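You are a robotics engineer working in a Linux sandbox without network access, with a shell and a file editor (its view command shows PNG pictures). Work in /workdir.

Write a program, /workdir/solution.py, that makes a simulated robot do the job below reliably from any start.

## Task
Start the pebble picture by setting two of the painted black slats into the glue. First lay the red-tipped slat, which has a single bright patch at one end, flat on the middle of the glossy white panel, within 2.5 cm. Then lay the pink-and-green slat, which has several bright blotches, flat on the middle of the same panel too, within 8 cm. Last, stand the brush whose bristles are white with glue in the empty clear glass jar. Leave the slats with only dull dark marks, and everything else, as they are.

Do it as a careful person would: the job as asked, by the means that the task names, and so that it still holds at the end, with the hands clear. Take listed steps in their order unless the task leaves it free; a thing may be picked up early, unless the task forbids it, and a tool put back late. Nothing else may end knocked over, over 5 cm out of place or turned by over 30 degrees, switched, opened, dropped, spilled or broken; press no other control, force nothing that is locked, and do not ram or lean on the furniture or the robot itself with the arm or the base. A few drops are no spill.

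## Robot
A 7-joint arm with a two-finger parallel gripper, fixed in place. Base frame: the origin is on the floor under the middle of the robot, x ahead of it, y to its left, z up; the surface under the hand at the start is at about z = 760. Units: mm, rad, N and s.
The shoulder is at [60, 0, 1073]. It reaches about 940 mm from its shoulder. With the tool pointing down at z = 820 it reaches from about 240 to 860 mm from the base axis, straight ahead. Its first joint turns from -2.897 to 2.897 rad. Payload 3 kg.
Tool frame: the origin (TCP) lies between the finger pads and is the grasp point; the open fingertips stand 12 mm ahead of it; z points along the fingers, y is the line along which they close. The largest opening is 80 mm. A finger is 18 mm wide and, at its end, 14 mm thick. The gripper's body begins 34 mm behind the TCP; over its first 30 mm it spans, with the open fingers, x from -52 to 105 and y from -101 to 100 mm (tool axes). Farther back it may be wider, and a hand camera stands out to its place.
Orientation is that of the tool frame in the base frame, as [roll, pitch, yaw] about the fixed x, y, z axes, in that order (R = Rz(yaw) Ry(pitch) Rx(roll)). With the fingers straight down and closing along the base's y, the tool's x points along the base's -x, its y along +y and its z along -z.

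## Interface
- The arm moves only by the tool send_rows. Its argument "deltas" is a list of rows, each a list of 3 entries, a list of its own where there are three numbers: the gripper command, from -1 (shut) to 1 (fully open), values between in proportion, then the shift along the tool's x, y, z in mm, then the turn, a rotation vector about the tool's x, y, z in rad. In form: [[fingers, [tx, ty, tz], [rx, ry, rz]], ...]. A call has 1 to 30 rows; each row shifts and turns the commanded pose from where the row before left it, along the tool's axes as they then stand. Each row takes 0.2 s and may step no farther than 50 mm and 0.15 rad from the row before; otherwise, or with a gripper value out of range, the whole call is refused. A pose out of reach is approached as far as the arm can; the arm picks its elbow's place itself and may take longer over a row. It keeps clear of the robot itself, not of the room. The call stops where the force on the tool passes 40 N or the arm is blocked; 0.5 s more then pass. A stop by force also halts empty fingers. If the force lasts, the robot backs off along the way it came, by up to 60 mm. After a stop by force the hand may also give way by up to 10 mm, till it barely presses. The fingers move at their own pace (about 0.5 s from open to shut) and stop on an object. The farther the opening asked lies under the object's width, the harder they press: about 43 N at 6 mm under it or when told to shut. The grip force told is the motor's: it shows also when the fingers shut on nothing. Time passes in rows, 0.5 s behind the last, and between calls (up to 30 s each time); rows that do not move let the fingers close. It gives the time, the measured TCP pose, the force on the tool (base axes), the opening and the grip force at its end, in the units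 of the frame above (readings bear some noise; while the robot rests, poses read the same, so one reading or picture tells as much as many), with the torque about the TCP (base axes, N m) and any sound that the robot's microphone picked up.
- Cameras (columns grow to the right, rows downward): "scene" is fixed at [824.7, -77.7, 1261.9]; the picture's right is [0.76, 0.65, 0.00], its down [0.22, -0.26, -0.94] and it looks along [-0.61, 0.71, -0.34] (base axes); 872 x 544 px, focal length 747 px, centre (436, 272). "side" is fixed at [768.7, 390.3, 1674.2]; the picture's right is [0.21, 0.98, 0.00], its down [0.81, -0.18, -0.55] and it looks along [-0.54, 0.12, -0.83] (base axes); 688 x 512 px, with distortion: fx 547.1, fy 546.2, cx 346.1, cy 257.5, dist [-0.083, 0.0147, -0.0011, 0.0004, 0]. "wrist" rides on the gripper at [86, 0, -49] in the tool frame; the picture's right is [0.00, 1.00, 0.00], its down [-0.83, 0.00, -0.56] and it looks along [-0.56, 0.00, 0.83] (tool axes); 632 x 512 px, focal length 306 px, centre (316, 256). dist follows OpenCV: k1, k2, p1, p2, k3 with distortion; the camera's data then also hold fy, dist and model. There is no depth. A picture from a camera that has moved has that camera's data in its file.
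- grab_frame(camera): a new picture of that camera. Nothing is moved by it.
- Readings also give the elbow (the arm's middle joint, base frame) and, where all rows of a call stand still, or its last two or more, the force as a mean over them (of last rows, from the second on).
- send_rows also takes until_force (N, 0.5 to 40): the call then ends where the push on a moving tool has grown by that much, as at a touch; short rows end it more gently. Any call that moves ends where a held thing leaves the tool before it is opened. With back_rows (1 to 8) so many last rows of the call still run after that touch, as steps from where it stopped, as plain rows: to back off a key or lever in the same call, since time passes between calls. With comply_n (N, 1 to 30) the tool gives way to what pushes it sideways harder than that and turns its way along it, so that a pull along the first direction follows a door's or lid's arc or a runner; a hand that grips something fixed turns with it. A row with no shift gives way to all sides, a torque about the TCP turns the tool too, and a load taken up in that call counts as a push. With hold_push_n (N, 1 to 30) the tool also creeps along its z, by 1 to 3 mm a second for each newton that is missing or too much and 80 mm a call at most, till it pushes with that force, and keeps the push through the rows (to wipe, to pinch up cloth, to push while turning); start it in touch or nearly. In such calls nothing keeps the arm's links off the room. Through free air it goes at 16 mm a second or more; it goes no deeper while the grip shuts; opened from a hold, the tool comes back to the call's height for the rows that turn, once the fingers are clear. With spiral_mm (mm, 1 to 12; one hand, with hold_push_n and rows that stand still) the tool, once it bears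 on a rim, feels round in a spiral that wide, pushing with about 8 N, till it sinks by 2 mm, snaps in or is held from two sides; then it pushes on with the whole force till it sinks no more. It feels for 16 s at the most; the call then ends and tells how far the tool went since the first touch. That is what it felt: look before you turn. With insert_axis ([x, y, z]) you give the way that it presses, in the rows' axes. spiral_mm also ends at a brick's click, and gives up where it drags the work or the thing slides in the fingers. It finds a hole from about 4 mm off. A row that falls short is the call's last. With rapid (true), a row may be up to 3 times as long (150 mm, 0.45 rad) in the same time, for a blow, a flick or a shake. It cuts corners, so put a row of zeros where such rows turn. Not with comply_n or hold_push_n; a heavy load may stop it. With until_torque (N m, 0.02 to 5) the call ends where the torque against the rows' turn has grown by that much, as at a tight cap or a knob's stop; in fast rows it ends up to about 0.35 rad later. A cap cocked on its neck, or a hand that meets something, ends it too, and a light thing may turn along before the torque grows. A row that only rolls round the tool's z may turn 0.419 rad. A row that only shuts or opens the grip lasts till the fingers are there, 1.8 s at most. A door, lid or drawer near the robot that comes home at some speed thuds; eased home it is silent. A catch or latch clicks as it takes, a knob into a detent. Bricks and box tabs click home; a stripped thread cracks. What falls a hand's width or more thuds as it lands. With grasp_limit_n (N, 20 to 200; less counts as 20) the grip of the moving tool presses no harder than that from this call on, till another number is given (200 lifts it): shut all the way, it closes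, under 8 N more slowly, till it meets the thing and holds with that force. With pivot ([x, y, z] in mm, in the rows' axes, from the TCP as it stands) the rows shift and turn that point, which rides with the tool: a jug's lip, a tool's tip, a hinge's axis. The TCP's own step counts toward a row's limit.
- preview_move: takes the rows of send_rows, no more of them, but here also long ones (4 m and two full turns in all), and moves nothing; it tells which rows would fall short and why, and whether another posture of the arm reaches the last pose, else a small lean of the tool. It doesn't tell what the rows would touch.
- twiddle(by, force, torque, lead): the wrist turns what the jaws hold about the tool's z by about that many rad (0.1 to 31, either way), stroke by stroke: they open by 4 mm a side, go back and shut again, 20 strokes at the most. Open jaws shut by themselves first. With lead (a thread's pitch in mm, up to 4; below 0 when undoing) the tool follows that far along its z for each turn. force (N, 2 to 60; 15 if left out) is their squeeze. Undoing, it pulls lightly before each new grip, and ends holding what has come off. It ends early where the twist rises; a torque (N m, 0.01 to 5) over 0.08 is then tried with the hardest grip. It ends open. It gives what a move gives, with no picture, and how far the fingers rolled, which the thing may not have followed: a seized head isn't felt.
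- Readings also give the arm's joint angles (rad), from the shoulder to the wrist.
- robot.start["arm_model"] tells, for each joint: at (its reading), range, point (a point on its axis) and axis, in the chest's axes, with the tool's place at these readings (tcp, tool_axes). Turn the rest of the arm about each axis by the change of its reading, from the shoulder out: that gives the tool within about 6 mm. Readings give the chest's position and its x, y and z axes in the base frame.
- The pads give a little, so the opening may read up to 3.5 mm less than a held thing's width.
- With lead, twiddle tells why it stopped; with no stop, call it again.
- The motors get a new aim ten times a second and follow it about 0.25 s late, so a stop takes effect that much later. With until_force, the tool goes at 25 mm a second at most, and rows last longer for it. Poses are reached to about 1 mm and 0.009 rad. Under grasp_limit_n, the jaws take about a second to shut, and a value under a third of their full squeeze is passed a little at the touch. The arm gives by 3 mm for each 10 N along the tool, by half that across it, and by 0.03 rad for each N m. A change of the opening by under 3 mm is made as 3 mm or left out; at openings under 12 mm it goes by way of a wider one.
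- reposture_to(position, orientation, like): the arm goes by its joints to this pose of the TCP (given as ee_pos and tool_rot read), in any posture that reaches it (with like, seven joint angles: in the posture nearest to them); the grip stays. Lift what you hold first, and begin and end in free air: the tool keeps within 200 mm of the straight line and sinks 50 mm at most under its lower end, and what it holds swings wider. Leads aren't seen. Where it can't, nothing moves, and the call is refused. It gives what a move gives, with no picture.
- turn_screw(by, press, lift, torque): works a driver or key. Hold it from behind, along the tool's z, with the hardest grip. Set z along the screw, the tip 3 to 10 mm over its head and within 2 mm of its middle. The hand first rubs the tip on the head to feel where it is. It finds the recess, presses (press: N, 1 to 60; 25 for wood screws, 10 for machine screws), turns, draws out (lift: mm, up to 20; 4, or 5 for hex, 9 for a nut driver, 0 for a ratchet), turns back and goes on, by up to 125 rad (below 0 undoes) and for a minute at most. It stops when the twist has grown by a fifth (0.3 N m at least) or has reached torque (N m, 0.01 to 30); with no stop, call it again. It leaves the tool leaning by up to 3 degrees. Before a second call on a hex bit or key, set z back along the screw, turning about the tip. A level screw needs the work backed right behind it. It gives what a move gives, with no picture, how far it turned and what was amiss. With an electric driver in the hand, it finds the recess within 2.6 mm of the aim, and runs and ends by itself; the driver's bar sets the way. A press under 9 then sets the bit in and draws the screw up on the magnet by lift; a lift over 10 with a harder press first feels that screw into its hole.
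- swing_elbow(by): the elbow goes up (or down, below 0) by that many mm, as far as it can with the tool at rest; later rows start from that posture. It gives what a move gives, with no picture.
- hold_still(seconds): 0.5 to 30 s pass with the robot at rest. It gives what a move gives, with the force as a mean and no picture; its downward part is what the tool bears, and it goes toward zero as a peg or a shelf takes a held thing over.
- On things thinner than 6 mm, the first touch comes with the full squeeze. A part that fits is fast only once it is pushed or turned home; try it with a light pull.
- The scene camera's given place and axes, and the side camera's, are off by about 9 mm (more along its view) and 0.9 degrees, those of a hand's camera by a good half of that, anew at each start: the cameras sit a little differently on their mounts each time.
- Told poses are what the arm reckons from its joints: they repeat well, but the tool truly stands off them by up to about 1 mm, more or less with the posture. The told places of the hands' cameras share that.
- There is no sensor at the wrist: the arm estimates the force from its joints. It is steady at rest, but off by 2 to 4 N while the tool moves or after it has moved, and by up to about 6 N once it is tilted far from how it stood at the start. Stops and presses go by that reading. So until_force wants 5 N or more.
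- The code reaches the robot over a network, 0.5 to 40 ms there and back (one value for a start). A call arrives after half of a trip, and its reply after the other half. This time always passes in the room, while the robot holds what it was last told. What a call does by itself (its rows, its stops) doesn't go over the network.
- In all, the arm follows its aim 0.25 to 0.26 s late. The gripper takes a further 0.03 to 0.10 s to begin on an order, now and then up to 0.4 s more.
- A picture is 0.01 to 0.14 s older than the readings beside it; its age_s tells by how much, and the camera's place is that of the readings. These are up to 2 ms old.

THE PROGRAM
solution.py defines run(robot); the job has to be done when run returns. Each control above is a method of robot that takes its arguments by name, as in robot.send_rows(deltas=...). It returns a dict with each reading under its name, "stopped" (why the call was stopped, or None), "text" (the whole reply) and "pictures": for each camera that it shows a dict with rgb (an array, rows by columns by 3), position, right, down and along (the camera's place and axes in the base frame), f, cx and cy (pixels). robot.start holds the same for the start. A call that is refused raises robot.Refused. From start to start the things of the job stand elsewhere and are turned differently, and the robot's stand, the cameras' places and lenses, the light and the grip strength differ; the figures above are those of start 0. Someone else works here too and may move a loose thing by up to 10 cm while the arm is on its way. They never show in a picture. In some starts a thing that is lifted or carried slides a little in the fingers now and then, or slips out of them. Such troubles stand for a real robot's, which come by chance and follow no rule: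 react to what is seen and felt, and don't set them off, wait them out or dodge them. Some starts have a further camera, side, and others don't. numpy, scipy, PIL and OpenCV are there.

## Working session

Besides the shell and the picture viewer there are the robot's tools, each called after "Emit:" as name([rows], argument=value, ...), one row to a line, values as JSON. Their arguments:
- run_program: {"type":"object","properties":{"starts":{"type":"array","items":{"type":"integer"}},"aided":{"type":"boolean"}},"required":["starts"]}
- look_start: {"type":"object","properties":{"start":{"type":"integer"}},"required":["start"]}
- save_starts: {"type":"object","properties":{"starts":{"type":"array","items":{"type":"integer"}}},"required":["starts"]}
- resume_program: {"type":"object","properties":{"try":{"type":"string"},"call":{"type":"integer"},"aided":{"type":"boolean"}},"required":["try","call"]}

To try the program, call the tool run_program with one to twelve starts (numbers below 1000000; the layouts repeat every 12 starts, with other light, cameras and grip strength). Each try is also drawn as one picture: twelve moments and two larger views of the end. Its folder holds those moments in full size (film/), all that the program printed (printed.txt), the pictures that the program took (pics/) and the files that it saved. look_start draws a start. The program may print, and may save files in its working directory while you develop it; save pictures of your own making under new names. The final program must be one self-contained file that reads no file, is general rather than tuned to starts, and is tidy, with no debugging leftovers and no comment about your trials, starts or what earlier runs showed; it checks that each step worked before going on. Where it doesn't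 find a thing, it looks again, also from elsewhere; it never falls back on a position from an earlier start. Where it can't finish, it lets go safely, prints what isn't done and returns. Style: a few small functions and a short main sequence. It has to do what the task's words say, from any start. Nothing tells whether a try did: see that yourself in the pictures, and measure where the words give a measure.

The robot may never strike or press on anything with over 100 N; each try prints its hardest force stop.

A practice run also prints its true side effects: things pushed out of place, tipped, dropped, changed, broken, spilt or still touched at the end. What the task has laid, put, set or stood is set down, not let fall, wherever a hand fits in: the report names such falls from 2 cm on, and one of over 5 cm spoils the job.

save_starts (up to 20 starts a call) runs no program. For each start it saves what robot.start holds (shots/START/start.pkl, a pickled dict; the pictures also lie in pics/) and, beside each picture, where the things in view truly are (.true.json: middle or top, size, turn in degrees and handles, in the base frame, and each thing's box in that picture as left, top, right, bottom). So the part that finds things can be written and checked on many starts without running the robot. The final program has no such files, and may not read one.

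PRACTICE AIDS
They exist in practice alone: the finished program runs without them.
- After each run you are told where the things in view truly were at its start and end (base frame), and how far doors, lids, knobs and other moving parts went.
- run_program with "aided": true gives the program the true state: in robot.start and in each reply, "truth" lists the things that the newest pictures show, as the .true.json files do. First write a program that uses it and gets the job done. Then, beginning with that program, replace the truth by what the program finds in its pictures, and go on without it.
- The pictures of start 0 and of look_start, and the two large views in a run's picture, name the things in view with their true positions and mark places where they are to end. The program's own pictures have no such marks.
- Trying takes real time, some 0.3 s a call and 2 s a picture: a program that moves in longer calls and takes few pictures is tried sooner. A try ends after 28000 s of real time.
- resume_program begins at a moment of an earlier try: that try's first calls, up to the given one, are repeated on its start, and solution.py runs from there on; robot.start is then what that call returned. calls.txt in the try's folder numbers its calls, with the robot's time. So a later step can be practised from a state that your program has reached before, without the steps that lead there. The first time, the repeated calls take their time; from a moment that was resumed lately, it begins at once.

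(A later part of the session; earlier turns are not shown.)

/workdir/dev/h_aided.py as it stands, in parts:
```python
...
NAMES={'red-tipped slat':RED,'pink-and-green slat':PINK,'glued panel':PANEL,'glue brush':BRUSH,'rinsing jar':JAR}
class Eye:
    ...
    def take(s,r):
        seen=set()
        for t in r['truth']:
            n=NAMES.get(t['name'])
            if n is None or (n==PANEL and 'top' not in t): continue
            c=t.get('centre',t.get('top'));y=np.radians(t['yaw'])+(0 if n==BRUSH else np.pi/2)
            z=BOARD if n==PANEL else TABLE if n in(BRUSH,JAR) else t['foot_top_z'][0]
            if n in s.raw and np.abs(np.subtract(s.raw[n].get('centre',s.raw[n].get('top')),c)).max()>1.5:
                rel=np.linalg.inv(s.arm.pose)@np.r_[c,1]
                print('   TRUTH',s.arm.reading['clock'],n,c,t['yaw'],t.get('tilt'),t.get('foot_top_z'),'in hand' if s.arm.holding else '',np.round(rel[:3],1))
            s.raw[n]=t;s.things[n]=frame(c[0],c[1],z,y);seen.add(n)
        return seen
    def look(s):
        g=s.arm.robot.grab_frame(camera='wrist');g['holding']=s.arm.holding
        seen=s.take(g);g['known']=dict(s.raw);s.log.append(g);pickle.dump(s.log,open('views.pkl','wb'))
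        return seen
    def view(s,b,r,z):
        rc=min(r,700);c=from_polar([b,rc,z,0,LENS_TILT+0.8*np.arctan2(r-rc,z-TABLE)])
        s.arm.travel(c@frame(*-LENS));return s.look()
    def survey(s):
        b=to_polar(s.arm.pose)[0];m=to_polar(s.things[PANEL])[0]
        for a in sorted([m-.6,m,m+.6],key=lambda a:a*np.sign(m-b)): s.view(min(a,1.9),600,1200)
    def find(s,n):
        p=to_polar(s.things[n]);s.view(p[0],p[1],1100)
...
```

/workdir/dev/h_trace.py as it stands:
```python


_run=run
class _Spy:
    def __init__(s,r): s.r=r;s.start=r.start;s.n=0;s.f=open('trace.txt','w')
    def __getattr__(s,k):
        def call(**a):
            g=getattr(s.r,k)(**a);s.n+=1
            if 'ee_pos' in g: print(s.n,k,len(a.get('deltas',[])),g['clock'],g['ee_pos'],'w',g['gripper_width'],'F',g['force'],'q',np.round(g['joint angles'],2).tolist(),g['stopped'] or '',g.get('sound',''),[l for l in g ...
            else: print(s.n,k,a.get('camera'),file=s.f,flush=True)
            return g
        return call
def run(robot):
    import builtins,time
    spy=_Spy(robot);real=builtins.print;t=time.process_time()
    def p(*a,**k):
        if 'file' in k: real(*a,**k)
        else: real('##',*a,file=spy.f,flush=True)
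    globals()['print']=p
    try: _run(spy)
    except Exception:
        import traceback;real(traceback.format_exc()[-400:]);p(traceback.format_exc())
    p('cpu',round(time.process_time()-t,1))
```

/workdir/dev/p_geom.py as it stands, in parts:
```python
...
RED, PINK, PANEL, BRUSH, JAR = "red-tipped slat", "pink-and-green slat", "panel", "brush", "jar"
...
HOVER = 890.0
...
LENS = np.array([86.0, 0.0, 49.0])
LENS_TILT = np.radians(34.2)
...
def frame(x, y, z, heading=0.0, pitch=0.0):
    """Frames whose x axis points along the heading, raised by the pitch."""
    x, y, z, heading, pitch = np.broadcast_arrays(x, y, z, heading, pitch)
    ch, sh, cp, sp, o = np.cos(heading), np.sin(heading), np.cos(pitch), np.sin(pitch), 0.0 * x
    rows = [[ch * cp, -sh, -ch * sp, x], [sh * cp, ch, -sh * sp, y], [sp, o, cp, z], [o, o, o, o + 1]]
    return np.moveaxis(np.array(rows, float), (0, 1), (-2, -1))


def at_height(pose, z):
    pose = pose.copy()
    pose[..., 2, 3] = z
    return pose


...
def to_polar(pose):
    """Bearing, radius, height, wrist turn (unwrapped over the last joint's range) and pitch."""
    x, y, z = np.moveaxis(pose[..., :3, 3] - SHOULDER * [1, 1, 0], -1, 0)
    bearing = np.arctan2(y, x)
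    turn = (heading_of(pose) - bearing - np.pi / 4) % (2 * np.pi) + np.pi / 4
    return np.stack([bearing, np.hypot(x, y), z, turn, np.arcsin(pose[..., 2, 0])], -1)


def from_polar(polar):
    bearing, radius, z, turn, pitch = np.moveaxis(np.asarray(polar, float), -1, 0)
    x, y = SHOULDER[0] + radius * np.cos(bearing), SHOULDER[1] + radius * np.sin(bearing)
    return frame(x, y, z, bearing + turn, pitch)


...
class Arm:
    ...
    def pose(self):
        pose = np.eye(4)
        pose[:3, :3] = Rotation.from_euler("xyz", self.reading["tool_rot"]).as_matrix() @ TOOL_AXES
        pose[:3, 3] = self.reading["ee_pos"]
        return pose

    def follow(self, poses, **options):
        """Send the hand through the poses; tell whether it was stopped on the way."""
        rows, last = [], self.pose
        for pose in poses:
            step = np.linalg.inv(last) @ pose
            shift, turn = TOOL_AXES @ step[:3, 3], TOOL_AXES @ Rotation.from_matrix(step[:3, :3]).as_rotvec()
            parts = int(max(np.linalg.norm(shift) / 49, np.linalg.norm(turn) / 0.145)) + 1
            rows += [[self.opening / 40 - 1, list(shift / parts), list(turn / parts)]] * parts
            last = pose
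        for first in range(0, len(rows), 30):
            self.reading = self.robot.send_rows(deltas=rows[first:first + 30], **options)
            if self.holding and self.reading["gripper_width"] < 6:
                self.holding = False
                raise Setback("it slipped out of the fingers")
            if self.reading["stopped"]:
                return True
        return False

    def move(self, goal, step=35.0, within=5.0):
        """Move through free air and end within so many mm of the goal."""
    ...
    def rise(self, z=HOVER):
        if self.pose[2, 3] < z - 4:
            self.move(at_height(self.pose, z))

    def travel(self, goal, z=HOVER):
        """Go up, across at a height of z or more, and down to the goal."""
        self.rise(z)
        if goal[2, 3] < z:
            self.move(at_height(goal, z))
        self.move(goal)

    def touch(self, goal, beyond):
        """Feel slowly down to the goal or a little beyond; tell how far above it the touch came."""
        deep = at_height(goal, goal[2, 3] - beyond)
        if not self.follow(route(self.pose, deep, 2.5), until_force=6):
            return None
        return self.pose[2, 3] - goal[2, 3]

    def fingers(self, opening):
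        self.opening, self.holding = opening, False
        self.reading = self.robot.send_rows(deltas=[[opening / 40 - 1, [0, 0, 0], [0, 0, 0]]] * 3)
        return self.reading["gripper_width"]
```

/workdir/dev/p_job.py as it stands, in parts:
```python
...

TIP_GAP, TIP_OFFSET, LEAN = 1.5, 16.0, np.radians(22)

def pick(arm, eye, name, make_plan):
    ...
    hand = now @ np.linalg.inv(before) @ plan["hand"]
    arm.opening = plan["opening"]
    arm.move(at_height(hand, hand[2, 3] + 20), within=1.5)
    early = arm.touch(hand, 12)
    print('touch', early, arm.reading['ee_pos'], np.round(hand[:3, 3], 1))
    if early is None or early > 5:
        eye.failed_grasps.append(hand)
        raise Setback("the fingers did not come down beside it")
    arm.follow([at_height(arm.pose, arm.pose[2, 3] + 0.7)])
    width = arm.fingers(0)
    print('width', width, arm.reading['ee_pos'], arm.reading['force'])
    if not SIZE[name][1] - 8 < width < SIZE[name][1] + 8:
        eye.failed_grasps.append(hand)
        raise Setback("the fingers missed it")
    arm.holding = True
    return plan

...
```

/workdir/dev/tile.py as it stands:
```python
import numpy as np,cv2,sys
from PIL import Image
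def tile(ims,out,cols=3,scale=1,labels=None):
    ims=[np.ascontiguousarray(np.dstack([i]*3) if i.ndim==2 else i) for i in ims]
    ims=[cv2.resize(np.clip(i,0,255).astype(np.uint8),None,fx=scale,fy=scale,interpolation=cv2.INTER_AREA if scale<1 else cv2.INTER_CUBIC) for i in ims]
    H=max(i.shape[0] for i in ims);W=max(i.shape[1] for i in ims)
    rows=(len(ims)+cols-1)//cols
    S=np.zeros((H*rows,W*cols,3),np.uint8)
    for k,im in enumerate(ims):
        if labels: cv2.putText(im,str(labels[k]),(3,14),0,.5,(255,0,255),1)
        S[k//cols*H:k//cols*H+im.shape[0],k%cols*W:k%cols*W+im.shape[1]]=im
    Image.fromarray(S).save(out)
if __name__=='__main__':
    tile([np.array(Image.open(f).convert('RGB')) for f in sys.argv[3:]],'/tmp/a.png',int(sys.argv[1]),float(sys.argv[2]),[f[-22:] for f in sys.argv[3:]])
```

Emit:
run_program(starts=[11,1], aided=true)

```text
start 11: the program ran to its end; ended at 125 s after 104 calls; force stops 0; side effects: none; picture: runs/004_start11/film.png
truly, at the start (base frame, mm): red-tipped slat middle [195.0, 803.0, 772.0], turned -2.0 degrees; glued panel top [402.0, 834.0, 768.0], turned 10.0 degrees; pink-and-green slat middle [138.0, 782.0, 772.0], turned 0.0 degrees; glue brush middle [441.0, 609.0, 764.0], turned 13.0 degrees; rinsing jar middle [485.0, 454.0, 807.0], turned -90.0 degrees; red-streaked slat middle [120.0, 500.0, 764.0], turned 0.0 degrees
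truly, at the end (base frame, mm): red-tipped slat middle [402.0, 835.0, 772.0], turned -20.0 degrees; glued panel top [401.0, 835.0, 768.0], turned 10.0 degrees; pink-and-green slat middle [439.0, 801.0, 772.0], turned -20.0 degrees; glue brush middle [465.0, 454.0, 840.0], turned 0.0 degrees; rinsing jar middle [485.0, 454.0, 807.0], turned -90.0 degrees; veined round pebble middle [640.0, 591.0, 767.0], turned 156.0 degrees; chipped pebble middle [640.0, 606.0, 768.0], turned -159.0 degrees; small veined angular pebble middle [630.0, 615.0, 767.0], turned 112.0 degrees; round pebble middle [656.0, 600.0, 769.0], turned 61.0 degrees; small veined round pebble middle [664.0, 590.0, 766.0], turned 23.0 degrees; large angular pebble middle [641.0, 629.0, 771.0], turned -46.0 degrees; speckled round pebble middle [673.0, 600.0, 767.0], turned -52.0 degrees; veined angular pebble middle [664.0, 619.0, 767.0], turned 130.0 degrees; long pebble middle [630.0, 652.0, 767.0], turned 104.0 degrees; small veined round pebble middle [687.0, 599.0, 767.0], turned 10.0 degrees; small chipped pebble middle [695.0, 590.0, 766.0], turned -26.0 degrees

start 1: the program ran to its end; ended at 144 s after 91 calls; force stops 1, the hardest at 40 N; side effects: none; picture: runs/004_start1/film.png
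truly, at the start (base frame, mm): red-tipped slat middle [157.0, 753.0, 772.0], turned -2.0 degrees; glued panel top [296.0, 707.0, 768.0], turned 2.0 degrees; pink-and-green slat middle [88.0, 732.0, 772.0], turned 0.0 degrees; glue brush middle [436.0, 791.0, 764.0], turned -106.0 degrees; rinsing jar middle [628.0, 340.0, 807.0], turned 68.0 degrees; blue-dabbed slat middle [0.0, 450.0, 764.0], turned 0.0 degrees; red-blotched slat middle [-70.0, 450.0, 764.0], turned 0.0 degrees; red-streaked slat middle [70.0, 450.0, 764.0], turned 0.0 degrees
truly, at the end (base frame, mm): red-tipped slat middle [284.0, 715.0, 772.0], turned -8.0 degrees; glued panel top [294.0, 709.0, 768.0], turned 3.0 degrees; pink-and-green slat middle [331.0, 706.0, 772.0], turned 5.0 degrees; glue brush middle [607.0, 347.0, 842.0], turned -19.0 degrees; rinsing jar middle [628.0, 340.0, 807.0], turned 68.0 degrees; veined round pebble middle [590.0, 541.0, 767.0], turned 156.0 degrees; round pebble middle [606.0, 550.0, 769.0], turned 61.0 degrees; small long pebble middle [578.0, 550.0, 766.0], turned -76.0 degrees; speckled round pebble middle [623.0, 550.0, 767.0], turned -52.0 degrees; small veined round pebble middle [637.0, 549.0, 767.0], turned 10.0 degrees; chipped pebble middle [590.0, 556.0, 768.0], turned -159.0 degrees; round pebble middle [674.0, 545.0, 770.0], turned -145.0 degrees; speckled round pebble middle [655.0, 550.0, 767.0], turned -123.0 degrees; small veined angular pebble middle [580.0, 565.0, 767.0], turned 112.0 degrees; speckled long pebble middle [629.0, 562.0, 766.0], turned 124.0 degrees; speckled round pebble middle [644.0, 565.0, 770.0], turned -73.0 degrees
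```

```bash
cd /workdir; grep -n -e '##' -e stopped runs/004_start11/trace.txt | cut -c1-200 | sed 's/the force on the tool changed.*//' ; echo; sed -n 12,75p runs/004_start1/trace.txt | cut -c1-230 | sed 's/the force on the tool changed.*//;s/q \[[^]]*\]//;s/send_rows//'
```

```text
15:15 send_rows 13 24.1 [194.0, 762.8, 782.6] w 37.8 F [1.2, 1.6, 2.2] q [1.27, 0.97, 0.14, 1.56, -0.08, 0.1, -3.28] stopped in row 11: 
16:## touch -1.7923048454132413 [194.0, 762.8, 782.6] [193.6 763.  784.4]
19:## width 20.7 [194.0, 763.0, 783.9] [0.7, 1.9, 0.8]
20:## {'cost': np.float64(7.1), 'hold': array([-40.  ,   0.87,   0.5 ]), 'hand': array([1.4000e+00, 7.7463e+02, 7.8439e+02, 6.4200e+00, 5.2000e-01]), 'opening': np.float64(38.0), 'goal': array([  1.18
24:##    TRUTH 28.6 red-tipped slat [401.0, 837.0, 801.0] -19.0 0 [796.0, 805.0] in hand [ 29.8   0.3 -30.3]
26:22 send_rows 10 31.6 [389.3, 796.8, 783.7] w 20.7 F [0.7, 1.1, 1.8] q [1.14, 1.28, 0.07, 0.94, -0.06, 0.39, -3.17] stopped in row 8: 
27:## set -0.6923048454132186 [389.3, 796.8, 783.7] [388.3 796.4 784.4]
33:##    TRUTH 36.9 red-tipped slat [403.0, 835.0, 772.0] -20.0 0 [768.0, 776.0]  [ -90.2   -0.6 -294.3]
36:## red-tipped slat True
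46:39 send_rows 13 47.1 [137.6, 752.1, 782.8] w 37.8 F [1.1, -0.2, 0.1] q [1.37, 0.92, 0.1, 1.66, -0.05, 0.04, -3.25] stopped in row 11: 
47:## touch -1.5923048454133095 [137.6, 752.1, 782.8] [138.  752.  784.4]
50:## width 20.7 [138.5, 752.1, 783.7] [0.2, 0.1, -1.2]
51:## {'cost': np.float64(10.9), 'hold': array([-30.  ,   0.87,   0.5 ]), 'hand': array([1.4700e+00, 7.5603e+02, 7.8439e+02, 6.3900e+00, 5.2000e-01]), 'opening': np.float64(38.0), 'goal': array([  1.1
55:##    TRUTH 52.5 pink-and-green slat [440.0, 799.0, 798.0] -20.0 5 [790.0, 807.0] in hand [ 18.7   0.3 -27.6]
57:46 send_rows 11 55.8 [428.5, 773.0, 783.7] w 20.7 F [0.8, 1.7, 1.0] q [1.08, 1.25, 0.08, 1.0, -0.01, 0.37, -3.27] stopped in row 9: 
58:## set -0.6923048454132186 [428.5, 773.0, 783.7] [429.1 772.3 784.4]
64:##    TRUTH 60.8 pink-and-green slat [439.0, 801.0, 772.0] -20.0 0 [768.0, 776.0]  [ -99.   -45.8 -279.4]
67:## pink-and-green slat True
75:61 send_rows 13 72.2 [380.9, 596.1, 775.6] w 32.8 F [0.7, 1.0, 0.0] q [1.67, 0.89, -0.58, 1.88, -0.11, 0.2, -1.92] stopped in row 11: 
76:## touch -0.7923048454132413 [380.9, 596.1, 775.6] [380.6 595.1 776.4]
79:## width 14.8 [381.3, 595.1, 775.8] [0.7, 2.0, -0.8]
80:## {'cost': np.float64(0.5), 'hold': array([-62.  ,   0.87,   0.5 ]), 'hand': array([1.0800e+00, 6.7592e+02, 7.7639e+02, 5.4300e+00, 5.2000e-01]), 'opening': np.float64(33.0), 'goal': array([ 8.400
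81:64 send_rows 4 75.3 [381.1, 595.4, 865.1] w 0.0 F [0.4, 3.0, 1.3] q [1.72, 0.68, -0.64, 1.95, -0.18, 0.32, -1.95] stopped in row 4: the held thing left the tool; the commanded pose is now the measu
82:## Trying again: it slipped out of the fingers
87:##    TRUTH 79.6 brush [438.0, 609.0, 764.0] 13.0 0 [759.0, 769.0]  [ -35.8  139.9 -274.6]
93:74 send_rows 13 87.5 [377.2, 595.9, 775.4] w 32.8 F [-0.1, 1.4, -1.2] q [1.77, 0.94, -0.65, 1.89, 0.17, 0.2, -2.12] stopped in row 11: 
94:## touch -0.9923048454132868 [377.2, 595.9, 775.4] [377.6 595.1 776.4]
97:## width 14.8 [377.1, 595.4, 775.7] [0.4, 2.4, -1.3]
98:## {'cost': np.float64(0.5), 'hold': array([-62.  ,   0.87,   0.5 ]), 'hand': array([1.0800e+00, 6.7450e+02, 7.7639e+02, 5.4300e+00, 5.2000e-01]), 'opening': np.float64(33.0), 'goal': array([ 8.400
99:77 send_rows 4 90.8 [377.0, 595.4, 872.0] w 0.0 F [-0.1, 1.8, 0.8] q [1.87, 0.74, -0.77, 1.96, 0.11, 0.33, -2.16] stopped in row 4: the held thing left the tool; the commanded pose is now the measu
100:## Trying again: it slipped out of the fingers
105:##    TRUTH 95.2 brush [434.0, 606.0, 764.0] 16.0 0 [759.0, 769.0]  [ -39.4  141.7 -272.1]
111:87 send_rows 13 103.0 [374.1, 590.7, 775.8] w 32.4 F [0.2, -0.4, 0.5] q [1.81, 0.95, -0.67, 1.92, 0.35, 0.17, -2.32] stopped in row 12: 
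112:## touch -0.5923048454133095 [374.1, 590.7, 775.8] [374.4 588.9 776.4]
115:## width 14.8 [374.3, 589.6, 775.7] [0.6, 0.0, -0.4]
116:## {'cost': np.float64(0.5), 'hold': array([-62.  ,   0.87,   0.5 ]), 'hand': array([1.0800e+00, 6.6758e+02, 7.7639e+02, 5.4800e+00, 5.2000e-01]), 'opening': np.float64(33.0), 'goal': array([ 8.40
119:##    TRUTH 106.4 brush [433.0, 607.0, 878.0] 16.0 0 [873.0, 883.0] in hand [ 47.7   0.  -40.4]
122:##    TRUTH 108.2 brush [515.0, 453.0, 915.0] 0.0 1 [910.0, 920.0] in hand [ 47.7  -0.4 -40.8]
126:##    TRUTH 111.9 brush [455.0, 453.0, 952.0] 0.0 67 [874.0, 1030.0] in hand [ 48.5  -1.2 -40.4]
128:98 send_rows 11 118.7 [457.6, 454.4, 903.1] w 14.4 F [0.9, -1.0, -0.1] q [1.24, 0.8, -0.7, 1.5, 0.81, 1.67, -2.8] stopped in row 9: 
129:## jar -2.3330027909045157 [457.6, 454.4, 903.1] [457.9 454.  905.4] [1.241, 0.803, -0.703, 1.497, 0.813, 1.67, -2.796]
131:##    TRUTH 118.7 brush [468.0, 454.0, 842.0] 0.0 68 [764.0, 920.0] in hand [ 45.8  -0.7 -41.8]
137:##    TRUTH 125.3 brush [465.0, 454.0, 840.0] 0.0 64 [764.0, 916.0]  [ -71.9   13.6 -159. ]
138:## brush True
139:## cpu 1.3

12  29 26.4 [155.6, 753.2, 890.6] w 80.0 F [0.4, -0.2, 0.0]    
13 grab_frame wrist
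14  3 27.6 [157.6, 752.8, 802.1] w 38.1 F [2.4, 0.4, -0.8]    
15  14 30.5 [158.3, 752.2, 780.4] w 38.1 F [0.3, 0.4, -0.2]  stopped in row 12: 
## touch -1.1000000000000227 [158.3, 752.2, 780.4] [157.  753.  781.5]
16  1 31.2 [157.0, 751.9, 780.4] w 38.1 F [0.3, 1.2, -1.2]    
17  3 32.5 [157.9, 752.6, 780.4] w 20.5 F [-0.9, 1.4, -2.8]    
## width 20.5 [157.9, 752.6, 780.4] [-0.9, 1.4, -2.8]
## {'cost': np.float64(0.4), 'hold': array([ 0., -1.,  0.]), 'hand': array([  1.44, 759.22, 781.5 ,   3.23,   0.  ]), 'opening': np.float64(38.0), 'goal': array([  1.25, 745.35, 768.  ,   6.64,   0.  ])}
18  1 33.4 [156.6, 752.1, 809.7] w 20.5 F [0.2, 0.6, -1.3]    
19  5 35.0 [297.1, 707.1, 809.2] w 0.0 F [-0.2, 0.5, -1.3]  stopped in row 5: the held thing left the tool; the commanded pose is now the measured one  
## Trying again: it slipped out of the fingers
20  3 36.1 [297.0, 707.0, 889.5] w 0.0 F [0.0, -1.0, -0.4]    
21  3 37.6 [297.0, 707.5, 889.9] w 80.0 F [0.1, -0.9, 1.2]    
22  27 43.5 [269.4, 631.4, 1007.2] w 80.0 F [1.9, 3.5, 0.3]    
23 grab_frame wrist
##    TRUTH 43.5 red-tipped slat [285.0, 713.0, 772.0] 1.0 0 [768.0, 776.0]  [ -90.1   12.3 -232.3]
24  1 44.3 [262.2, 635.2, 1006.6] w 80.0 F [2.1, 3.5, 0.6]    
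25 grab_frame wrist
## red-tipped slat True
26  1 45.2 [270.4, 632.4, 1007.2] w 80.0 F [1.1, 3.1, -0.1]    
27 grab_frame wrist
28  6 46.9 [85.3, 662.4, 1007.9] w 80.0 F [1.3, 4.2, 0.1]    
29 grab_frame wrist
30  29 53.2 [88.1, 731.9, 890.3] w 80.0 F [0.7, -0.4, 1.7]    
31 grab_frame wrist
32  3 54.4 [88.2, 732.2, 801.4] w 38.1 F [0.6, -0.4, 0.0]    
33  13 57.1 [87.7, 732.5, 780.2] w 38.1 F [-0.4, -0.9, -0.1]  stopped in row 11: 
## touch -1.2999999999999545 [87.7, 732.5, 780.2] [ 88.  732.  781.5]
34  1 57.9 [87.6, 732.7, 780.2] w 38.1 F [-0.4, -0.7, -0.4]    
35  3 59.2 [87.6, 732.7, 780.2] w 20.5 F [-0.6, -0.5, -1.2]    
## width 20.5 [87.6, 732.7, 780.2] [-0.6, -0.5, -1.2]
## {'cost': np.float64(3.7), 'hold': array([ 0., -1.,  0.]), 'hand': array([  1.53, 732.54, 781.5 ,   3.18,   0.  ]), 'opening': np.float64(38.0), 'goal': array([  1.2 , 754.24, 768.  ,   6.67,   0.  ])}
36  1 59.9 [88.3, 731.9, 809.8] w 20.5 F [0.2, 0.4, -0.2]    
37  8 62.0 [330.2, 704.3, 809.6] w 20.5 F [0.5, 0.1, -0.9]    
38 grab_frame wrist
##    TRUTH 62.0 pink-and-green slat [330.0, 704.0, 802.0] 1.0 0 [797.0, 806.0] in hand [ 0.3 -0.2 -7.6]
39  1 62.9 [331.5, 704.4, 793.4] w 20.5 F [0.4, 1.0, 0.8]    
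40  10 65.0 [331.6, 703.6, 780.5] w 20.5 F [-0.1, 0.3, 2.3]  stopped in row 8: 
## set -1.0 [331.6, 703.6, 780.5] [331.2 703.8 781.5]
41  3 65.7 [331.8, 704.4, 781.9] w 30.4 F [-0.7, -0.3, -0.6]  stopped in row 1: the force on the tool passed its limit at 40 N (the readings are from after the stop); the comma
42  1 66.5 [332.0, 703.4, 811.6] w 30.4 F [-0.8, 1.0, -0.4]    
43  3 67.6 [331.8, 703.6, 890.3] w 79.7 F [1.3, -0.5, -0.5]    
44  27 73.5 [271.2, 632.4, 1007.6] w 79.7 F [1.0, 2.5, -1.4]    
45 grab_frame wrist
##    TRUTH 73.5 panel [294.0, 709.0, 768.0] 2.0 None None  [ -94.     3.4 -234.4]
##    TRUTH 73.5 pink-and-green slat [330.0, 705.0, 772.0] 4.0 0 [768.0, 776.0]  [ -85.6  -32.1 -236.4]
46  1 74.3 [298.4, 623.0, 1005.3] w 79.7 F [1.5, 3.8, 0.0]    
47 grab_frame wrist
## pink-and-green slat True
48  13 77.4 [588.3, 317.3, 1014.5] w 79.7 F [1.5, 1.9, 0.2]    
49 grab_frame wrist
50  12 80.4 [358.7, 624.6, 999.0] w 79.7 F [2.6, 3.3, -0.3]    
51 grab_frame wrist
52  6 82.3 [427.6, 761.4, 890.6] w 79.7 F [-0.4, 3.0, -1.4]    
53 grab_frame wrist
54  3 83.6 [428.4, 761.3, 796.6] w 32.5 F [1.0, 2.4, -0.4]    
55  13 86.3 [428.3, 760.8, 775.8] w 32.5 F [1.1, 1.7, 0.8]  stopped in row 11: 
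## touch -0.5923048454133095 [428.3, 760.8, 775.8] [427.7 761.2 776.4]
56  1 87.0 [428.2, 760.9, 775.9] w 32.5 F [1.2, 1.8, 0.5]    
57  3 88.3 [428.2, 760.9, 775.9] w 20.1 F [1.0, 2.0, 0.0]    
## width 20.1 [428.2, 760.9, 775.9] [1.0, 2.0, 0.0]
## park {'cost': np.float64(9.3), 'hold': array([30.  , -0.87,  0.5 ]), 'hand': array([1.1200e+00, 8.4534e+02, 7.7639e+02, 6.4500e+00, 5.2000e-01]), 'opening': np.float64(33.0), 'goal': array([  1.01, 670.  , 760.  ,   5.38,  -0. 
58  1 89.1 [428.4, 761.0, 803.5] w 20.1 F [0.2, 1.5, -0.5]    
```

```bash
cd /workdir; ls runs/004_start1/pics | grep png | tr '\n' ' '; ls runs/004_start1/film; python3 dev/tile.py 3 0.85 runs/004_start1/pics/0{24,39,46}_wrist.png runs/004_start11/pics/*_wrist.png 2>/dev/null; python3 - <<'E'
import pickle,sys
sys.path.insert(0,'dev')
from tile import tile
a=pickle.load(open('runs/004_start1/views.pkl','rb'));b=pickle.load(open('runs/004_start11/views.pkl','rb'))
h=[v for v in a if v['holding']][:1]
k=[i for i,v in enumerate(a) if v['holding']][0]
L=[a[k-2],a[k],a[k+1]]+[v for v in b if v['holding']][1:]+[b[-1]]
tile([v['pictures']['wrist']['rgb'] for v in L[:9]],'/tmp/a.png',3,.8)
E
```

```text
000_scene.png 000_side.png 000_wrist.png 004_wrist.png 007_wrist.png 009_wrist.png 012_wrist.png 014_wrist.png 017_wrist.png 030_wrist.png 032_wrist.png 034_wrist.png 036_wrist.png 039_wrist.png 047_wrist.png 056_wrist.png 058_wrist.png 060_wrist.png 063_wrist.png 065_wrist.png 084_wrist.png 086_wrist.png 089_wrist.png 096_wrist.png 098_wrist.png 101_wrist.png 105_wrist.png 111_wrist.png 00_0s.png
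01_13s.png
02_26s.png
03_38s.png
04_53s.png
05_65s.png
06_74s.png
07_86s.png
08_101s.png
09_117s.png
10_135s.png
11_144s.png
```

View /tmp/a.png

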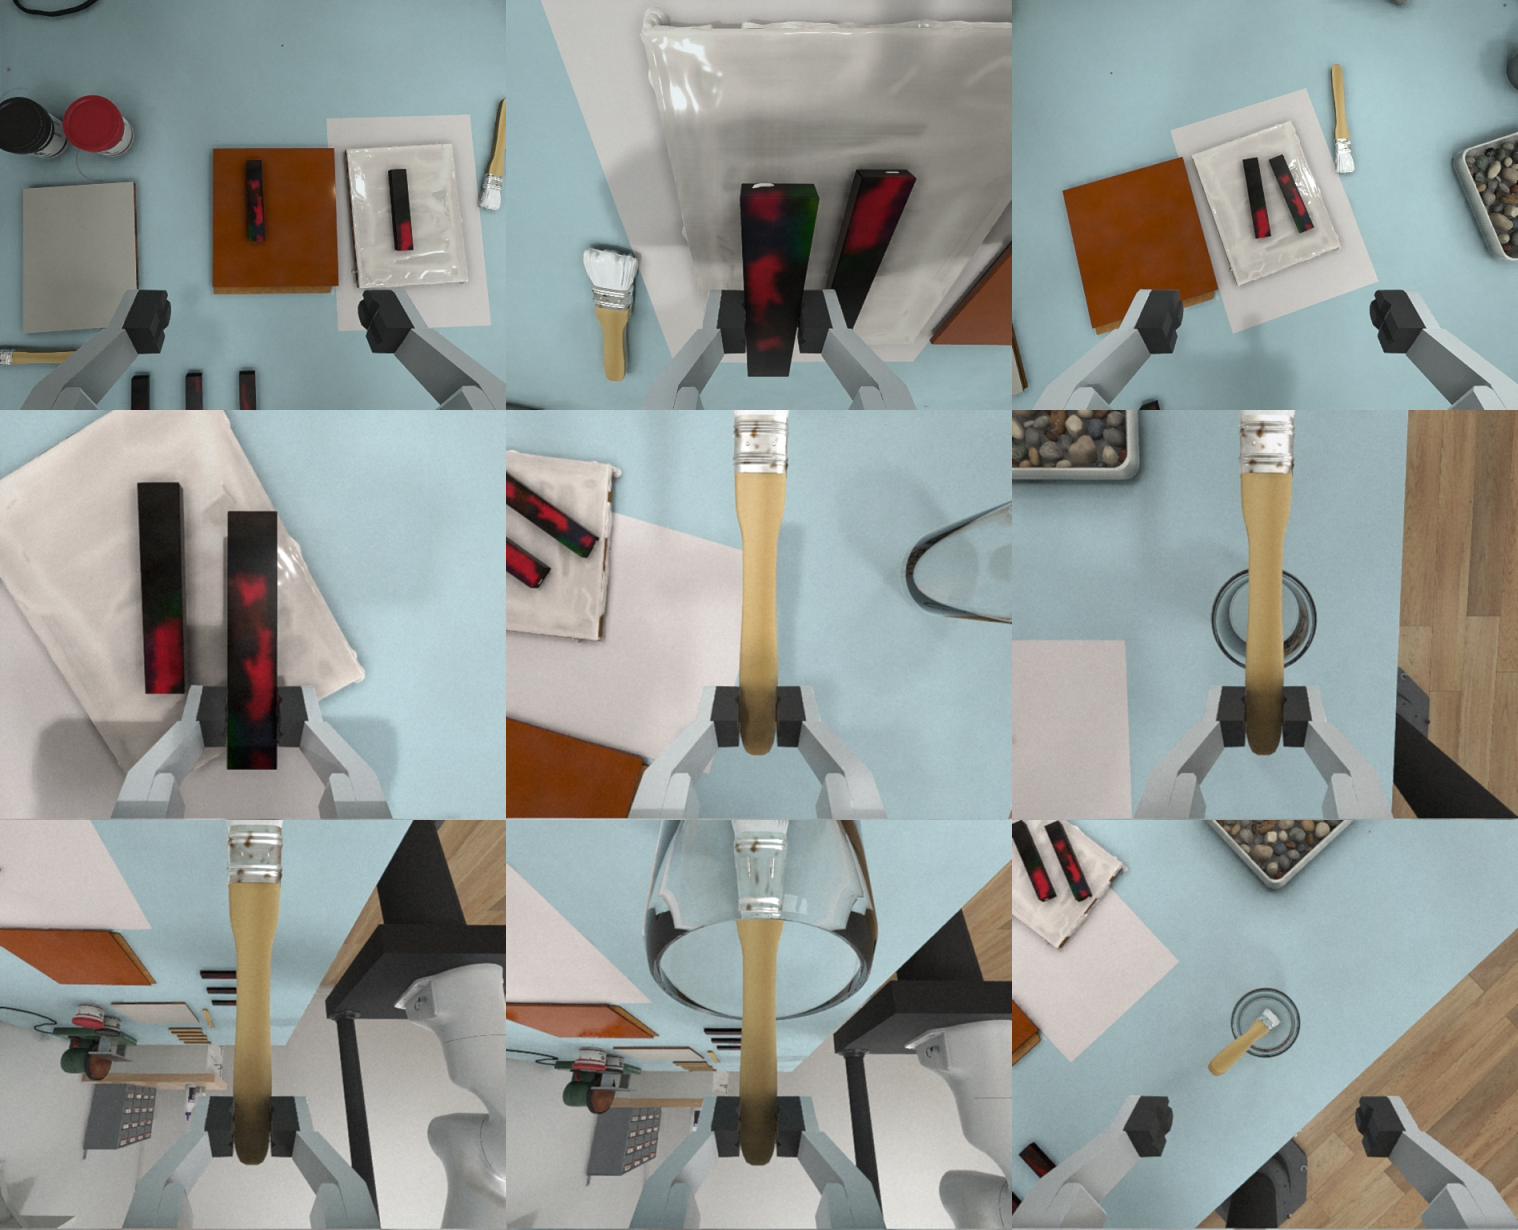

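```bash
cd /workdir; cat > dev/exp2.py <<'E'
import numpy as np
def run(robot):
    def tr():
        g=robot.grab_frame(camera='wrist')
        print('   ',[(t['name'][:4],t.get('centre',t.get('top')),t['yaw'],t.get('tilt')) for t in g['truth'] if t['name'] in('red-tipped slat','pink-and-green slat','glued panel')])
    def s(w,d=(0,0,0),n=1,**k):
        r=robot.send_rows(deltas=[[w/40-1,list(d),[0,0,0]]]*n,**k);print(w,d,n,r['ee_pos'],r['gripper_width'],r['force'],(r['stopped'] or '')[:70])
    print(robot.start['ee_pos'],robot.start['gripper_width']);tr()
    s(30,n=3);tr()
    s(30,(0,0,-3));tr()
    robot.hold_still(seconds=20)
    s(0,n=3);s(0,(0,0,-2),n=5);tr()
    s(0,(0,0,2),n=10,until_force=6);tr()
    s(30,n=3);tr()
E
cp dev/exp2.py solution.py
```

```text
(no output)
```

Emit:
resume_program(try="004_start1", call=40, aided=true)

```text
start 1: the program ran to its end; ended at 94 s after 13 calls; force stops 0; side effects: none; picture: runs/005_start1/film.png
truly, at the start (base frame, mm): red-tipped slat middle [157.0, 753.0, 772.0], turned -2.0 degrees; glued panel top [296.0, 707.0, 768.0], turned 2.0 degrees; pink-and-green slat middle [88.0, 732.0, 772.0], turned 0.0 degrees; glue brush middle [436.0, 791.0, 764.0], turned -106.0 degrees; rinsing jar middle [628.0, 340.0, 807.0], turned 68.0 degrees; blue-dabbed slat middle [0.0, 450.0, 764.0], turned 0.0 degrees; red-blotched slat middle [-70.0, 450.0, 764.0], turned 0.0 degrees; red-streaked slat middle [70.0, 450.0, 764.0], turned 0.0 degrees
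truly, at the end (base frame, mm): red-tipped slat middle [285.0, 713.0, 772.0], turned 1.0 degrees; glued panel top [295.0, 707.0, 768.0], turned 2.0 degrees; pink-and-green slat middle [332.0, 703.0, 772.0], turned 1.0 degrees; glue brush middle [436.0, 791.0, 764.0], turned -106.0 degrees; rinsing jar middle [628.0, 340.0, 807.0], turned 68.0 degrees; paper sheet middle [300.0, 700.0, 760.0], its own corners [[195.0, 552.0, 760.0], [405.0, 552.0, 761.0], [405.0, 849.0, 761.0], [195.0, 849.0, 760.0]], 100% lying open; glued panel middle [292.0, 707.0, 764.0], turned 2.0 degrees; painted board middle [115.0, 705.0, 764.0], turned -1.0 degrees; speckled angular pebble middle [581.0, 656.0, 768.0], turned -20.0 degrees; small round pebble middle [580.0, 639.0, 767.0], turned -47.0 degrees; speckled round pebble middle [588.0, 673.0, 768.0], turned 152.0 degrees; long pebble middle [588.0, 630.0, 767.0], turned -169.0 degrees; veined angular pebble middle [594.0, 645.0, 768.0], turned -127.0 degrees; long pebble middle [580.0, 602.0, 767.0], turned 104.0 degrees; speckled chipped pebble middle [593.0, 613.0, 768.0], turned -99.0 degrees; veined chipped pebble middle [606.0, 663.0, 768.0], turned -76.0 degrees
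[331.4, 703.6, 780.3] 20.5
    [('red-', [285.0, 713.0, 772.0], 1.0, 0), ('glue', [295.0, 707.0, 768.0], 2.0, None), ('pink', [331.0, 703.0, 773.0], 1.0, 0), ('glue', [292.0, 707.0, 764.0], 2.0, 0)]
30 (0, 0, 0) 3 [331.4, 703.6, 780.3] 30.4 [0.0, 0.3, 2.0] 
    [('red-', [285.0, 713.0, 772.0], 1.0, 0), ('glue', [295.0, 707.0, 768.0], 2.0, None), ('pink', [331.0, 703.0, 772.0], 1.0, 0), ('glue', [292.0, 707.0, 764.0], 2.0, 0)]
30 (0, 0, -3) 1 [331.6, 703.5, 783.0] 30.4 [0.5, 0.5, 0.4] 
    [('red-', [285.0, 713.0, 772.0], 1.0, 0), ('glue', [295.0, 707.0, 768.0], 2.0, None), ('pink', [331.0, 703.0, 772.0], 1.0, 0), ('glue', [292.0, 707.0, 764.0], 2.0, 0)]
0 (0, 0, 0) 3 [331.6, 703.5, 783.1] 20.1 [0.7, 0.6, 0.3] 
0 (0, 0, -2) 5 [331.5, 703.7, 793.4] 20.1 [1.1, -0.4, -1.4] 
    [('red-', [285.0, 713.0, 772.0], 1.0, 0), ('glue', [295.0, 707.0, 768.0], 2.0, None), ('pink', [331.0, 704.0, 782.0], 1.0, 0), ('glue', [292.0, 707.0, 764.0], 2.0, 0)]
0 (0, 0, 2) 10 [331.8, 703.6, 783.0] 20.1 [1.1, 0.4, 2.1] stopped in row 7: the force on the tool changed by as much as was aske
    [('red-', [285.0, 713.0, 772.0], 1.0, 0), ('glue', [295.0, 707.0, 768.0], 2.0, None), ('pink', [332.0, 703.0, 772.0], 1.0, 0), ('glue', [292.0, 707.0, 764.0], 2.0, 0)]
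30 (0, 0, 0) 3 [331.8, 703.6, 783.0] 30.1 [0.9, 0.5, 1.5] 
    [('red-', [285.0, 713.0, 772.0], 1.0, 0), ('glue', [295.0, 707.0, 768.0], 2.0, None), ('pink', [332.0, 703.0, 772.0], 1.0, 0), ('glue', [292.0, 707.0, 764.0], 2.0, 0)]
```

```bash
cd /workdir; cat > dev/exp3.py <<'E'


def run(robot):
    arm=Arm(robot);eye=Eye(arm)
    def rel(n):
        t=[t for t in arm.reading['truth'] if NAMES.get(t['name'])==n][0]
        return np.round((np.linalg.inv(arm.pose)@np.r_[t['centre'],1])[:3]).astype(int).tolist()+[t['tilt']]
    out=[]
    for name,s,pitch,gap in [(PINK,0,0,2),(PINK,-35,30,2),(BRUSH,-56,30,1),(BRUSH,-56,15,1)]*4:
        arm.opening=80;eye.find(name);th=eye.things[name]
        if name==PINK and abs(to_polar(th)[3]-2*np.pi)>np.pi/2: th=th@frame(0,0,0,np.pi)
        p=np.radians(pitch);hand=th@frame(s,0,12*np.cos(p)+9*np.sin(p)+gap,0,p)
        msg=f'{name[:5]} {s} {pitch}:'
        try:
            arm.travel(at_height(hand,HOVER));arm.opening=34;arm.move(at_height(hand,hand[2,3]+20),within=1.5)
            arm.touch(hand,12);z=arm.pose[2,3];arm.follow([at_height(arm.pose,z+gap)]);w=arm.fingers(0);arm.holding=True
            msg+=f' up {arm.pose[2,3]-z:.1f} w {w} {rel(name)}';h=arm.pose
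            for k,(dx,dz) in enumerate([(0,30),(-100,30),(0,30),(0,10)]):
                arm.move(frame(dx*.3,dx,dz)@h);msg+=f' {rel(name)}'
            arm.touch(h,10);arm.fingers(34)
        except Setback as e: msg+=' LOST '+str(rel(name));arm.fingers(34)
        arm.rise();out.append(msg)
    open('out.txt','w').write('\n'.join(out)+'\n')
E
cat dev/p_geom.py dev/p_plan.py dev/p_job.py dev/h_aided.py dev/exp3.py | sed "s/print('   TRUTH'/(lambda *a:0)('   TRUTH'/" > solution.py
```

```text
(no output)
```

Emit:
run_program(starts=[11,23], aided=true)

```text
start 11: the program ran to its end; ended at 315 s after 227 calls; force stops 0; side effects: none; picture: runs/006_start11/film.png
truly, at the start (base frame, mm): red-tipped slat middle [195.0, 803.0, 772.0], turned -2.0 degrees; glued panel top [402.0, 834.0, 768.0], turned 10.0 degrees; pink-and-green slat middle [138.0, 782.0, 772.0], turned 0.0 degrees; glue brush middle [441.0, 609.0, 764.0], turned 13.0 degrees; rinsing jar middle [485.0, 454.0, 807.0], turned -90.0 degrees; red-streaked slat middle [120.0, 500.0, 764.0], turned 0.0 degrees
truly, at the end (base frame, mm): red-tipped slat middle [195.0, 804.0, 772.0], turned -2.0 degrees; glued panel top [402.0, 834.0, 768.0], turned 10.0 degrees; pink-and-green slat middle [135.0, 784.0, 772.0], turned 0.0 degrees; glue brush middle [422.0, 570.0, 764.0], turned 21.0 degrees; rinsing jar middle [485.0, 437.0, 807.0], turned -81.0 degrees; paper sheet middle [350.0, 750.0, 760.0], its own corners [[245.0, 601.0, 760.0], [455.0, 601.0, 761.0], [455.0, 898.0, 760.0], [245.0, 898.0, 760.0]], 100% lying open; red-streaked slat middle [120.0, 500.0, 764.0], turned 0.0 degrees; small veined angular pebble middle [630.0, 615.0, 767.0], turned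 112.0 degrees; veined round pebble middle [640.0, 591.0, 767.0], turned 156.0 degrees; chipped pebble middle [640.0, 606.0, 768.0], turned -159.0 degrees; long pebble middle [630.0, 652.0, 767.0], turned 104.0 degrees; large angular pebble middle [641.0, 629.0, 771.0], turned -46.0 degrees; long pebble middle [629.0, 668.0, 766.0], turned -66.0 degrees; round pebble middle [656.0, 600.0, 769.0], turned 61.0 degrees; glued panel middle [399.0, 833.0, 764.0], turned 10.0 degrees; speckled chipped pebble middle [643.0, 663.0, 768.0], turned -99.0 degrees

start 23: the program ran to its end; ended at 321 s after 231 calls; force stops 0; side effects: none; picture: runs/006_start23/film.png
truly, at the start (base frame, mm): red-tipped slat middle [195.0, 803.0, 772.0], turned -2.0 degrees; glued panel top [402.0, 834.0, 768.0], turned 10.0 degrees; pink-and-green slat middle [138.0, 782.0, 772.0], turned 0.0 degrees; glue brush middle [441.0, 609.0, 764.0], turned 13.0 degrees; rinsing jar middle [485.0, 454.0, 807.0], turned -90.0 degrees; red-streaked slat middle [120.0, 500.0, 764.0], turned 0.0 degrees; blue-dabbed slat middle [50.0, 500.0, 764.0], turned 0.0 degrees; red-blotched slat middle [-20.0, 500.0, 764.0], turned 0.0 degrees
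truly, at the end (base frame, mm): red-tipped slat middle [195.0, 807.0, 772.0], turned -2.0 degrees; glued panel top [402.0, 834.0, 768.0], turned 10.0 degrees; pink-and-green slat middle [137.0, 790.0, 772.0], turned 3.0 degrees; glue brush middle [443.0, 608.0, 764.0], turned 14.0 degrees; rinsing jar middle [485.0, 454.0, 807.0], turned -90.0 degrees; paper sheet middle [350.0, 750.0, 760.0], its own corners [[245.0, 601.0, 760.0], [455.0, 601.0, 761.0], [455.0, 898.0, 760.0], [245.0, 898.0, 760.0]], 100% lying open; glued panel middle [399.0, 833.0, 764.0], turned 10.0 degrees; small veined angular pebble middle [630.0, 615.0, 767.0], turned 112.0 degrees; long pebble middle [630.0, 652.0, 767.0], turned 104.0 degrees; chipped pebble middle [640.0, 606.0, 768.0], turned -159.0 degrees; long pebble middle [629.0, 668.0, 766.0], turned -66.0 degrees; large angular pebble middle [641.0, 629.0, 771.0], turned -46.0 degrees; small round pebble middle [630.0, 689.0, 767.0], turned -47.0 degrees; speckled chipped pebble middle [643.0, 663.0, 768.0], turned -99.0 degrees; long pebble middle [638.0, 680.0, 767.0], turned -169.0 degrees; round pebble middle [656.0, 600.0, 769.0], turned 61.0 degrees
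```

```bash
cd /workdir; cat runs/006*/out.txt
```

```text
pink- 0 0: up 2.2 w 20.3 [0, 0, -10, 1] [-1, 0, -10, 0] [0, 0, -10, 1] [-1, 0, -10, 1] LOST [-1, 0, -19, 0]
pink- -35 30: up 2.0 w 20.7 [25, 0, -30, 0] [25, 1, -29, 0] [25, 0, -29, 0] [25, 0, -29, 0] [25, 0, -29, 0]
brush -56 30: up 0.9 w 14.4 [42, -1, -39, 0] [42, -1, -39, 0] [42, 0, -40, 0] [43, 0, -39, 0] [42, 0, -39, 0]
brush -56 15: up 1.4 w 14.4 [51, 0, -26, 0] [50, 1, -30, 4] [49, 1, -30, 4] [50, 0, -30, 4] [50, 0, -30, 4]
pink- 0 0: up 1.7 w 20.3 [0, 0, -10, 1] [0, -1, -10, 0] [0, 0, -9, 1] [1, 0, -10, 1] [0, 0, -10, 1]
pink- -35 30: up 1.8 w 20.7 [24, 0, -28, 1] [24, 0, -28, 1] [23, 1, -28, 1] [23, 0, -28, 1] [24, 0, -28, 1]
brush -56 30: up 1.2 w 14.4 [42, 0, -39, 0] [42, 1, -39, 0] [42, 0, -39, 0] [42, 0, -39, 0] [43, 0, -39, 1]
brush -56 15: up 1.3 w 14.4 [50, 0, -26, 0] [50, -1, -26, 1] [51, 0, -25, 0] [51, -1, -26, 1] [51, -1, -26, 1]
pink- 0 0: up 2.0 w 20.3 [1, 0, -10, 0] [1, 0, -9, 1] [0, 0, -10, 0] [1, 0, -10, 1] [1, 0, -10, 0]
pink- -35 30: up 2.2 w 20.7 [24, 0, -29, 1] [24, 0, -28, 1] [24, 0, -29, 1] [24, 0, -29, 1] [24, -1, -29, 1]
brush -56 30: up 0.7 w 14.4 [42, 1, -39, 0] [42, 0, -39, 1] [42, 0, -39, 0] [43, 0, -39, 1] [43, 0, -40, 1]
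brush -56 15: up 0.9 w 14.4 [50, 0, -25, 0] [51, 0, -25, 0] [51, 0, -26, 0] [51, 0, -26, 0] [50, 1, -26, 0]
pink- 0 0: up 1.6 w 20.3 [0, 0, -10, 0] [-1, -1, -10, 0] [0, 0, -10, 0] [-1, 0, -10, 0] [0, 0, -10, 0]
pink- -35 30: up 2.0 w 20.7 [24, 0, -29, 1] [24, 0, -29, 0] [24, 0, -28, 0] [24, 0, -30, 1] [24, 0, -29, 1]
brush -56 30: up 1.1 w 14.4 [42, 0, -39, 0] [39, 0, -43, 5] LOST [47, 44, -77, 0]
brush -56 15: up 1.0 w 14.4 [51, 0, -25, 0] [50, 0, -25, 0] [50, 0, -25, 0] [51, 0, -24, 1] [51, 0, -25, 1]
pink- 0 0: up 1.7 w 20.2 [0, 0, -10, 0] [0, -1, -10, 0] [0, 0, -10, 0] [0, 0, -11, 1] [0, -1, -10, 0]
pink- -35 30: up 2.1 w 20.5 [25, -1, -30, 0] [25, 0, -29, 0] [24, 0, -29, 0] [25, -1, -30, 0] [24, -1, -29, 0]
brush -56 30: up 1.1 w 14.3 [42, -1, -39, 0] [42, 0, -40, 1] [43, -1, -39, 0] [43, -1, -39, 1] [43, -1, -39, 1]
brush -56 15: up 1.2 w 14.5 [51, 0, -26, 0] [51, -1, -26, 0] [51, 0, -26, 1] [50, -1, -26, 0] [51, 0, -27, 0]
pink- 0 0: up 2.1 w 20.2 [1, 0, -11, 0] [1, 0, -10, 0] [1, -1, -11, 1] [1, 0, -11, 1] [1, 0, -10, 0]
pink- -35 30: up 1.7 w 20.5 [24, 0, -29, 0] [24, -1, -28, 0] [24, -1, -29, 0] [24, 0, -29, 0] [25, 0, -29, 0]
brush -56 30: up 1.1 w 14.3 [42, 0, -39, 0] [42, 0, -39, 0] [41, 0, -39, 0] [41, -1, -39, 0] [41, 0, -39, 0]
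brush -56 15: up 1.0 w 14.5 [51, 0, -26, 0] [51, 0, -27, 0] [51, -1, -26, 1] [52, 0, -26, 1] [51, 0, -26, 0]
pink- 0 0: up 1.8 w 20.2 [1, 0, -10, 0] [1, 0, -10, 0] [0, 0, -11, 0] [0, 0, -10, 0] [1, -1, -10, 0]
pink- -35 30: up 2.1 w 20.5 [25, 0, -30, 0] [24, -1, -29, 0] [24, 0, -29, 1] [25, -1, -29, 0] [25, 0, -30, 1]
brush -56 30: up 1.1 w 14.3 [41, 0, -39, 0] [41, 0, -39, 1] [41, 0, -40, 0] [41, 0, -40, 1] [42, 0, -40, 1]
brush -56 15: up 1.0 w 14.5 [51, -1, -26, 0] [50, 0, -26, 1] [51, -1, -25, 0] [50, -1, -26, 1] [51, 0, -26, 1]
pink- 0 0: up 2.1 w 20.2 [0, 0, -11, 0] [0, -1, -10, 0] [0, -1, -11, 0] [0, 0, -11, 0] [0, -1, -11, 0]
pink- -35 30: up 2.0 w 20.5 [23, 0, -29, 1] [24, 0, -29, 0] [24, -1, -29, 0] [23, 0, -29, 0] [24, 0, -29, 0]
brush -56 30: up 0.7 w 14.7 [42, 0, -39, 0] [43, 0, -38, 0] [42, 1, -38, 0] [42, 1, -39, 0] [42, 0, -39, 1]
brush -56 15: up 0.9 w 14.5 [50, -1, -26, 0] [50, -1, -26, 0] [50, -1, -26, 1] [50, -1, -26, 0] [50, -1, -26, 1]
```

```bash
cd /workdir; python3 - <<'E'
import re
s=open('dev/p_job.py').read()
s=s.replace("TIP_GAP, TIP_OFFSET, LEAN = 1.5,","TIP_GAP, TIP_OFFSET, LEAN = 2.0,")
s=s.replace("arm.pose[2, 3] + 0.7)","arm.pose[2, 3] + (1.2 if name == BRUSH else 2.2))")
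open('dev/p_job.py','w').write(s)
s=open('dev/h_aided.py').read()
s=s.replace("for a in sorted([m-.6,m,m+.6],key=lambda a:a*np.sign(m-b)): s.view(min(a,1.9),600,1200)",
"""m+=(b*7)%.55-.275
        for a,r,t in sorted([(m-.55,560,8),(m,560,8),(m+.55,560,8),(m-.27,480,-10)],key=lambda a:a[0]*np.sign(m-b)):
            s.arm.travel(from_polar([min(a,1.9),r,1200,0,LENS_TILT+np.radians(t)])@frame(*-LENS));s.look()""")
s=s.replace("s.log.append(g);pickle.dump(s.log,open('views.pkl','wb'))","g['pose']=s.arm.pose;g['opening']=s.arm.reading['gripper_width'];pickle.dump(g,open('views.pkl','ab'))")
open('dev/h_aided.py','w').write(s)
E
cat dev/p_geom.py dev/p_plan.py dev/p_job.py dev/h_aided.py dev/h_trace.py > solution.py
```

```text
(no output)
```

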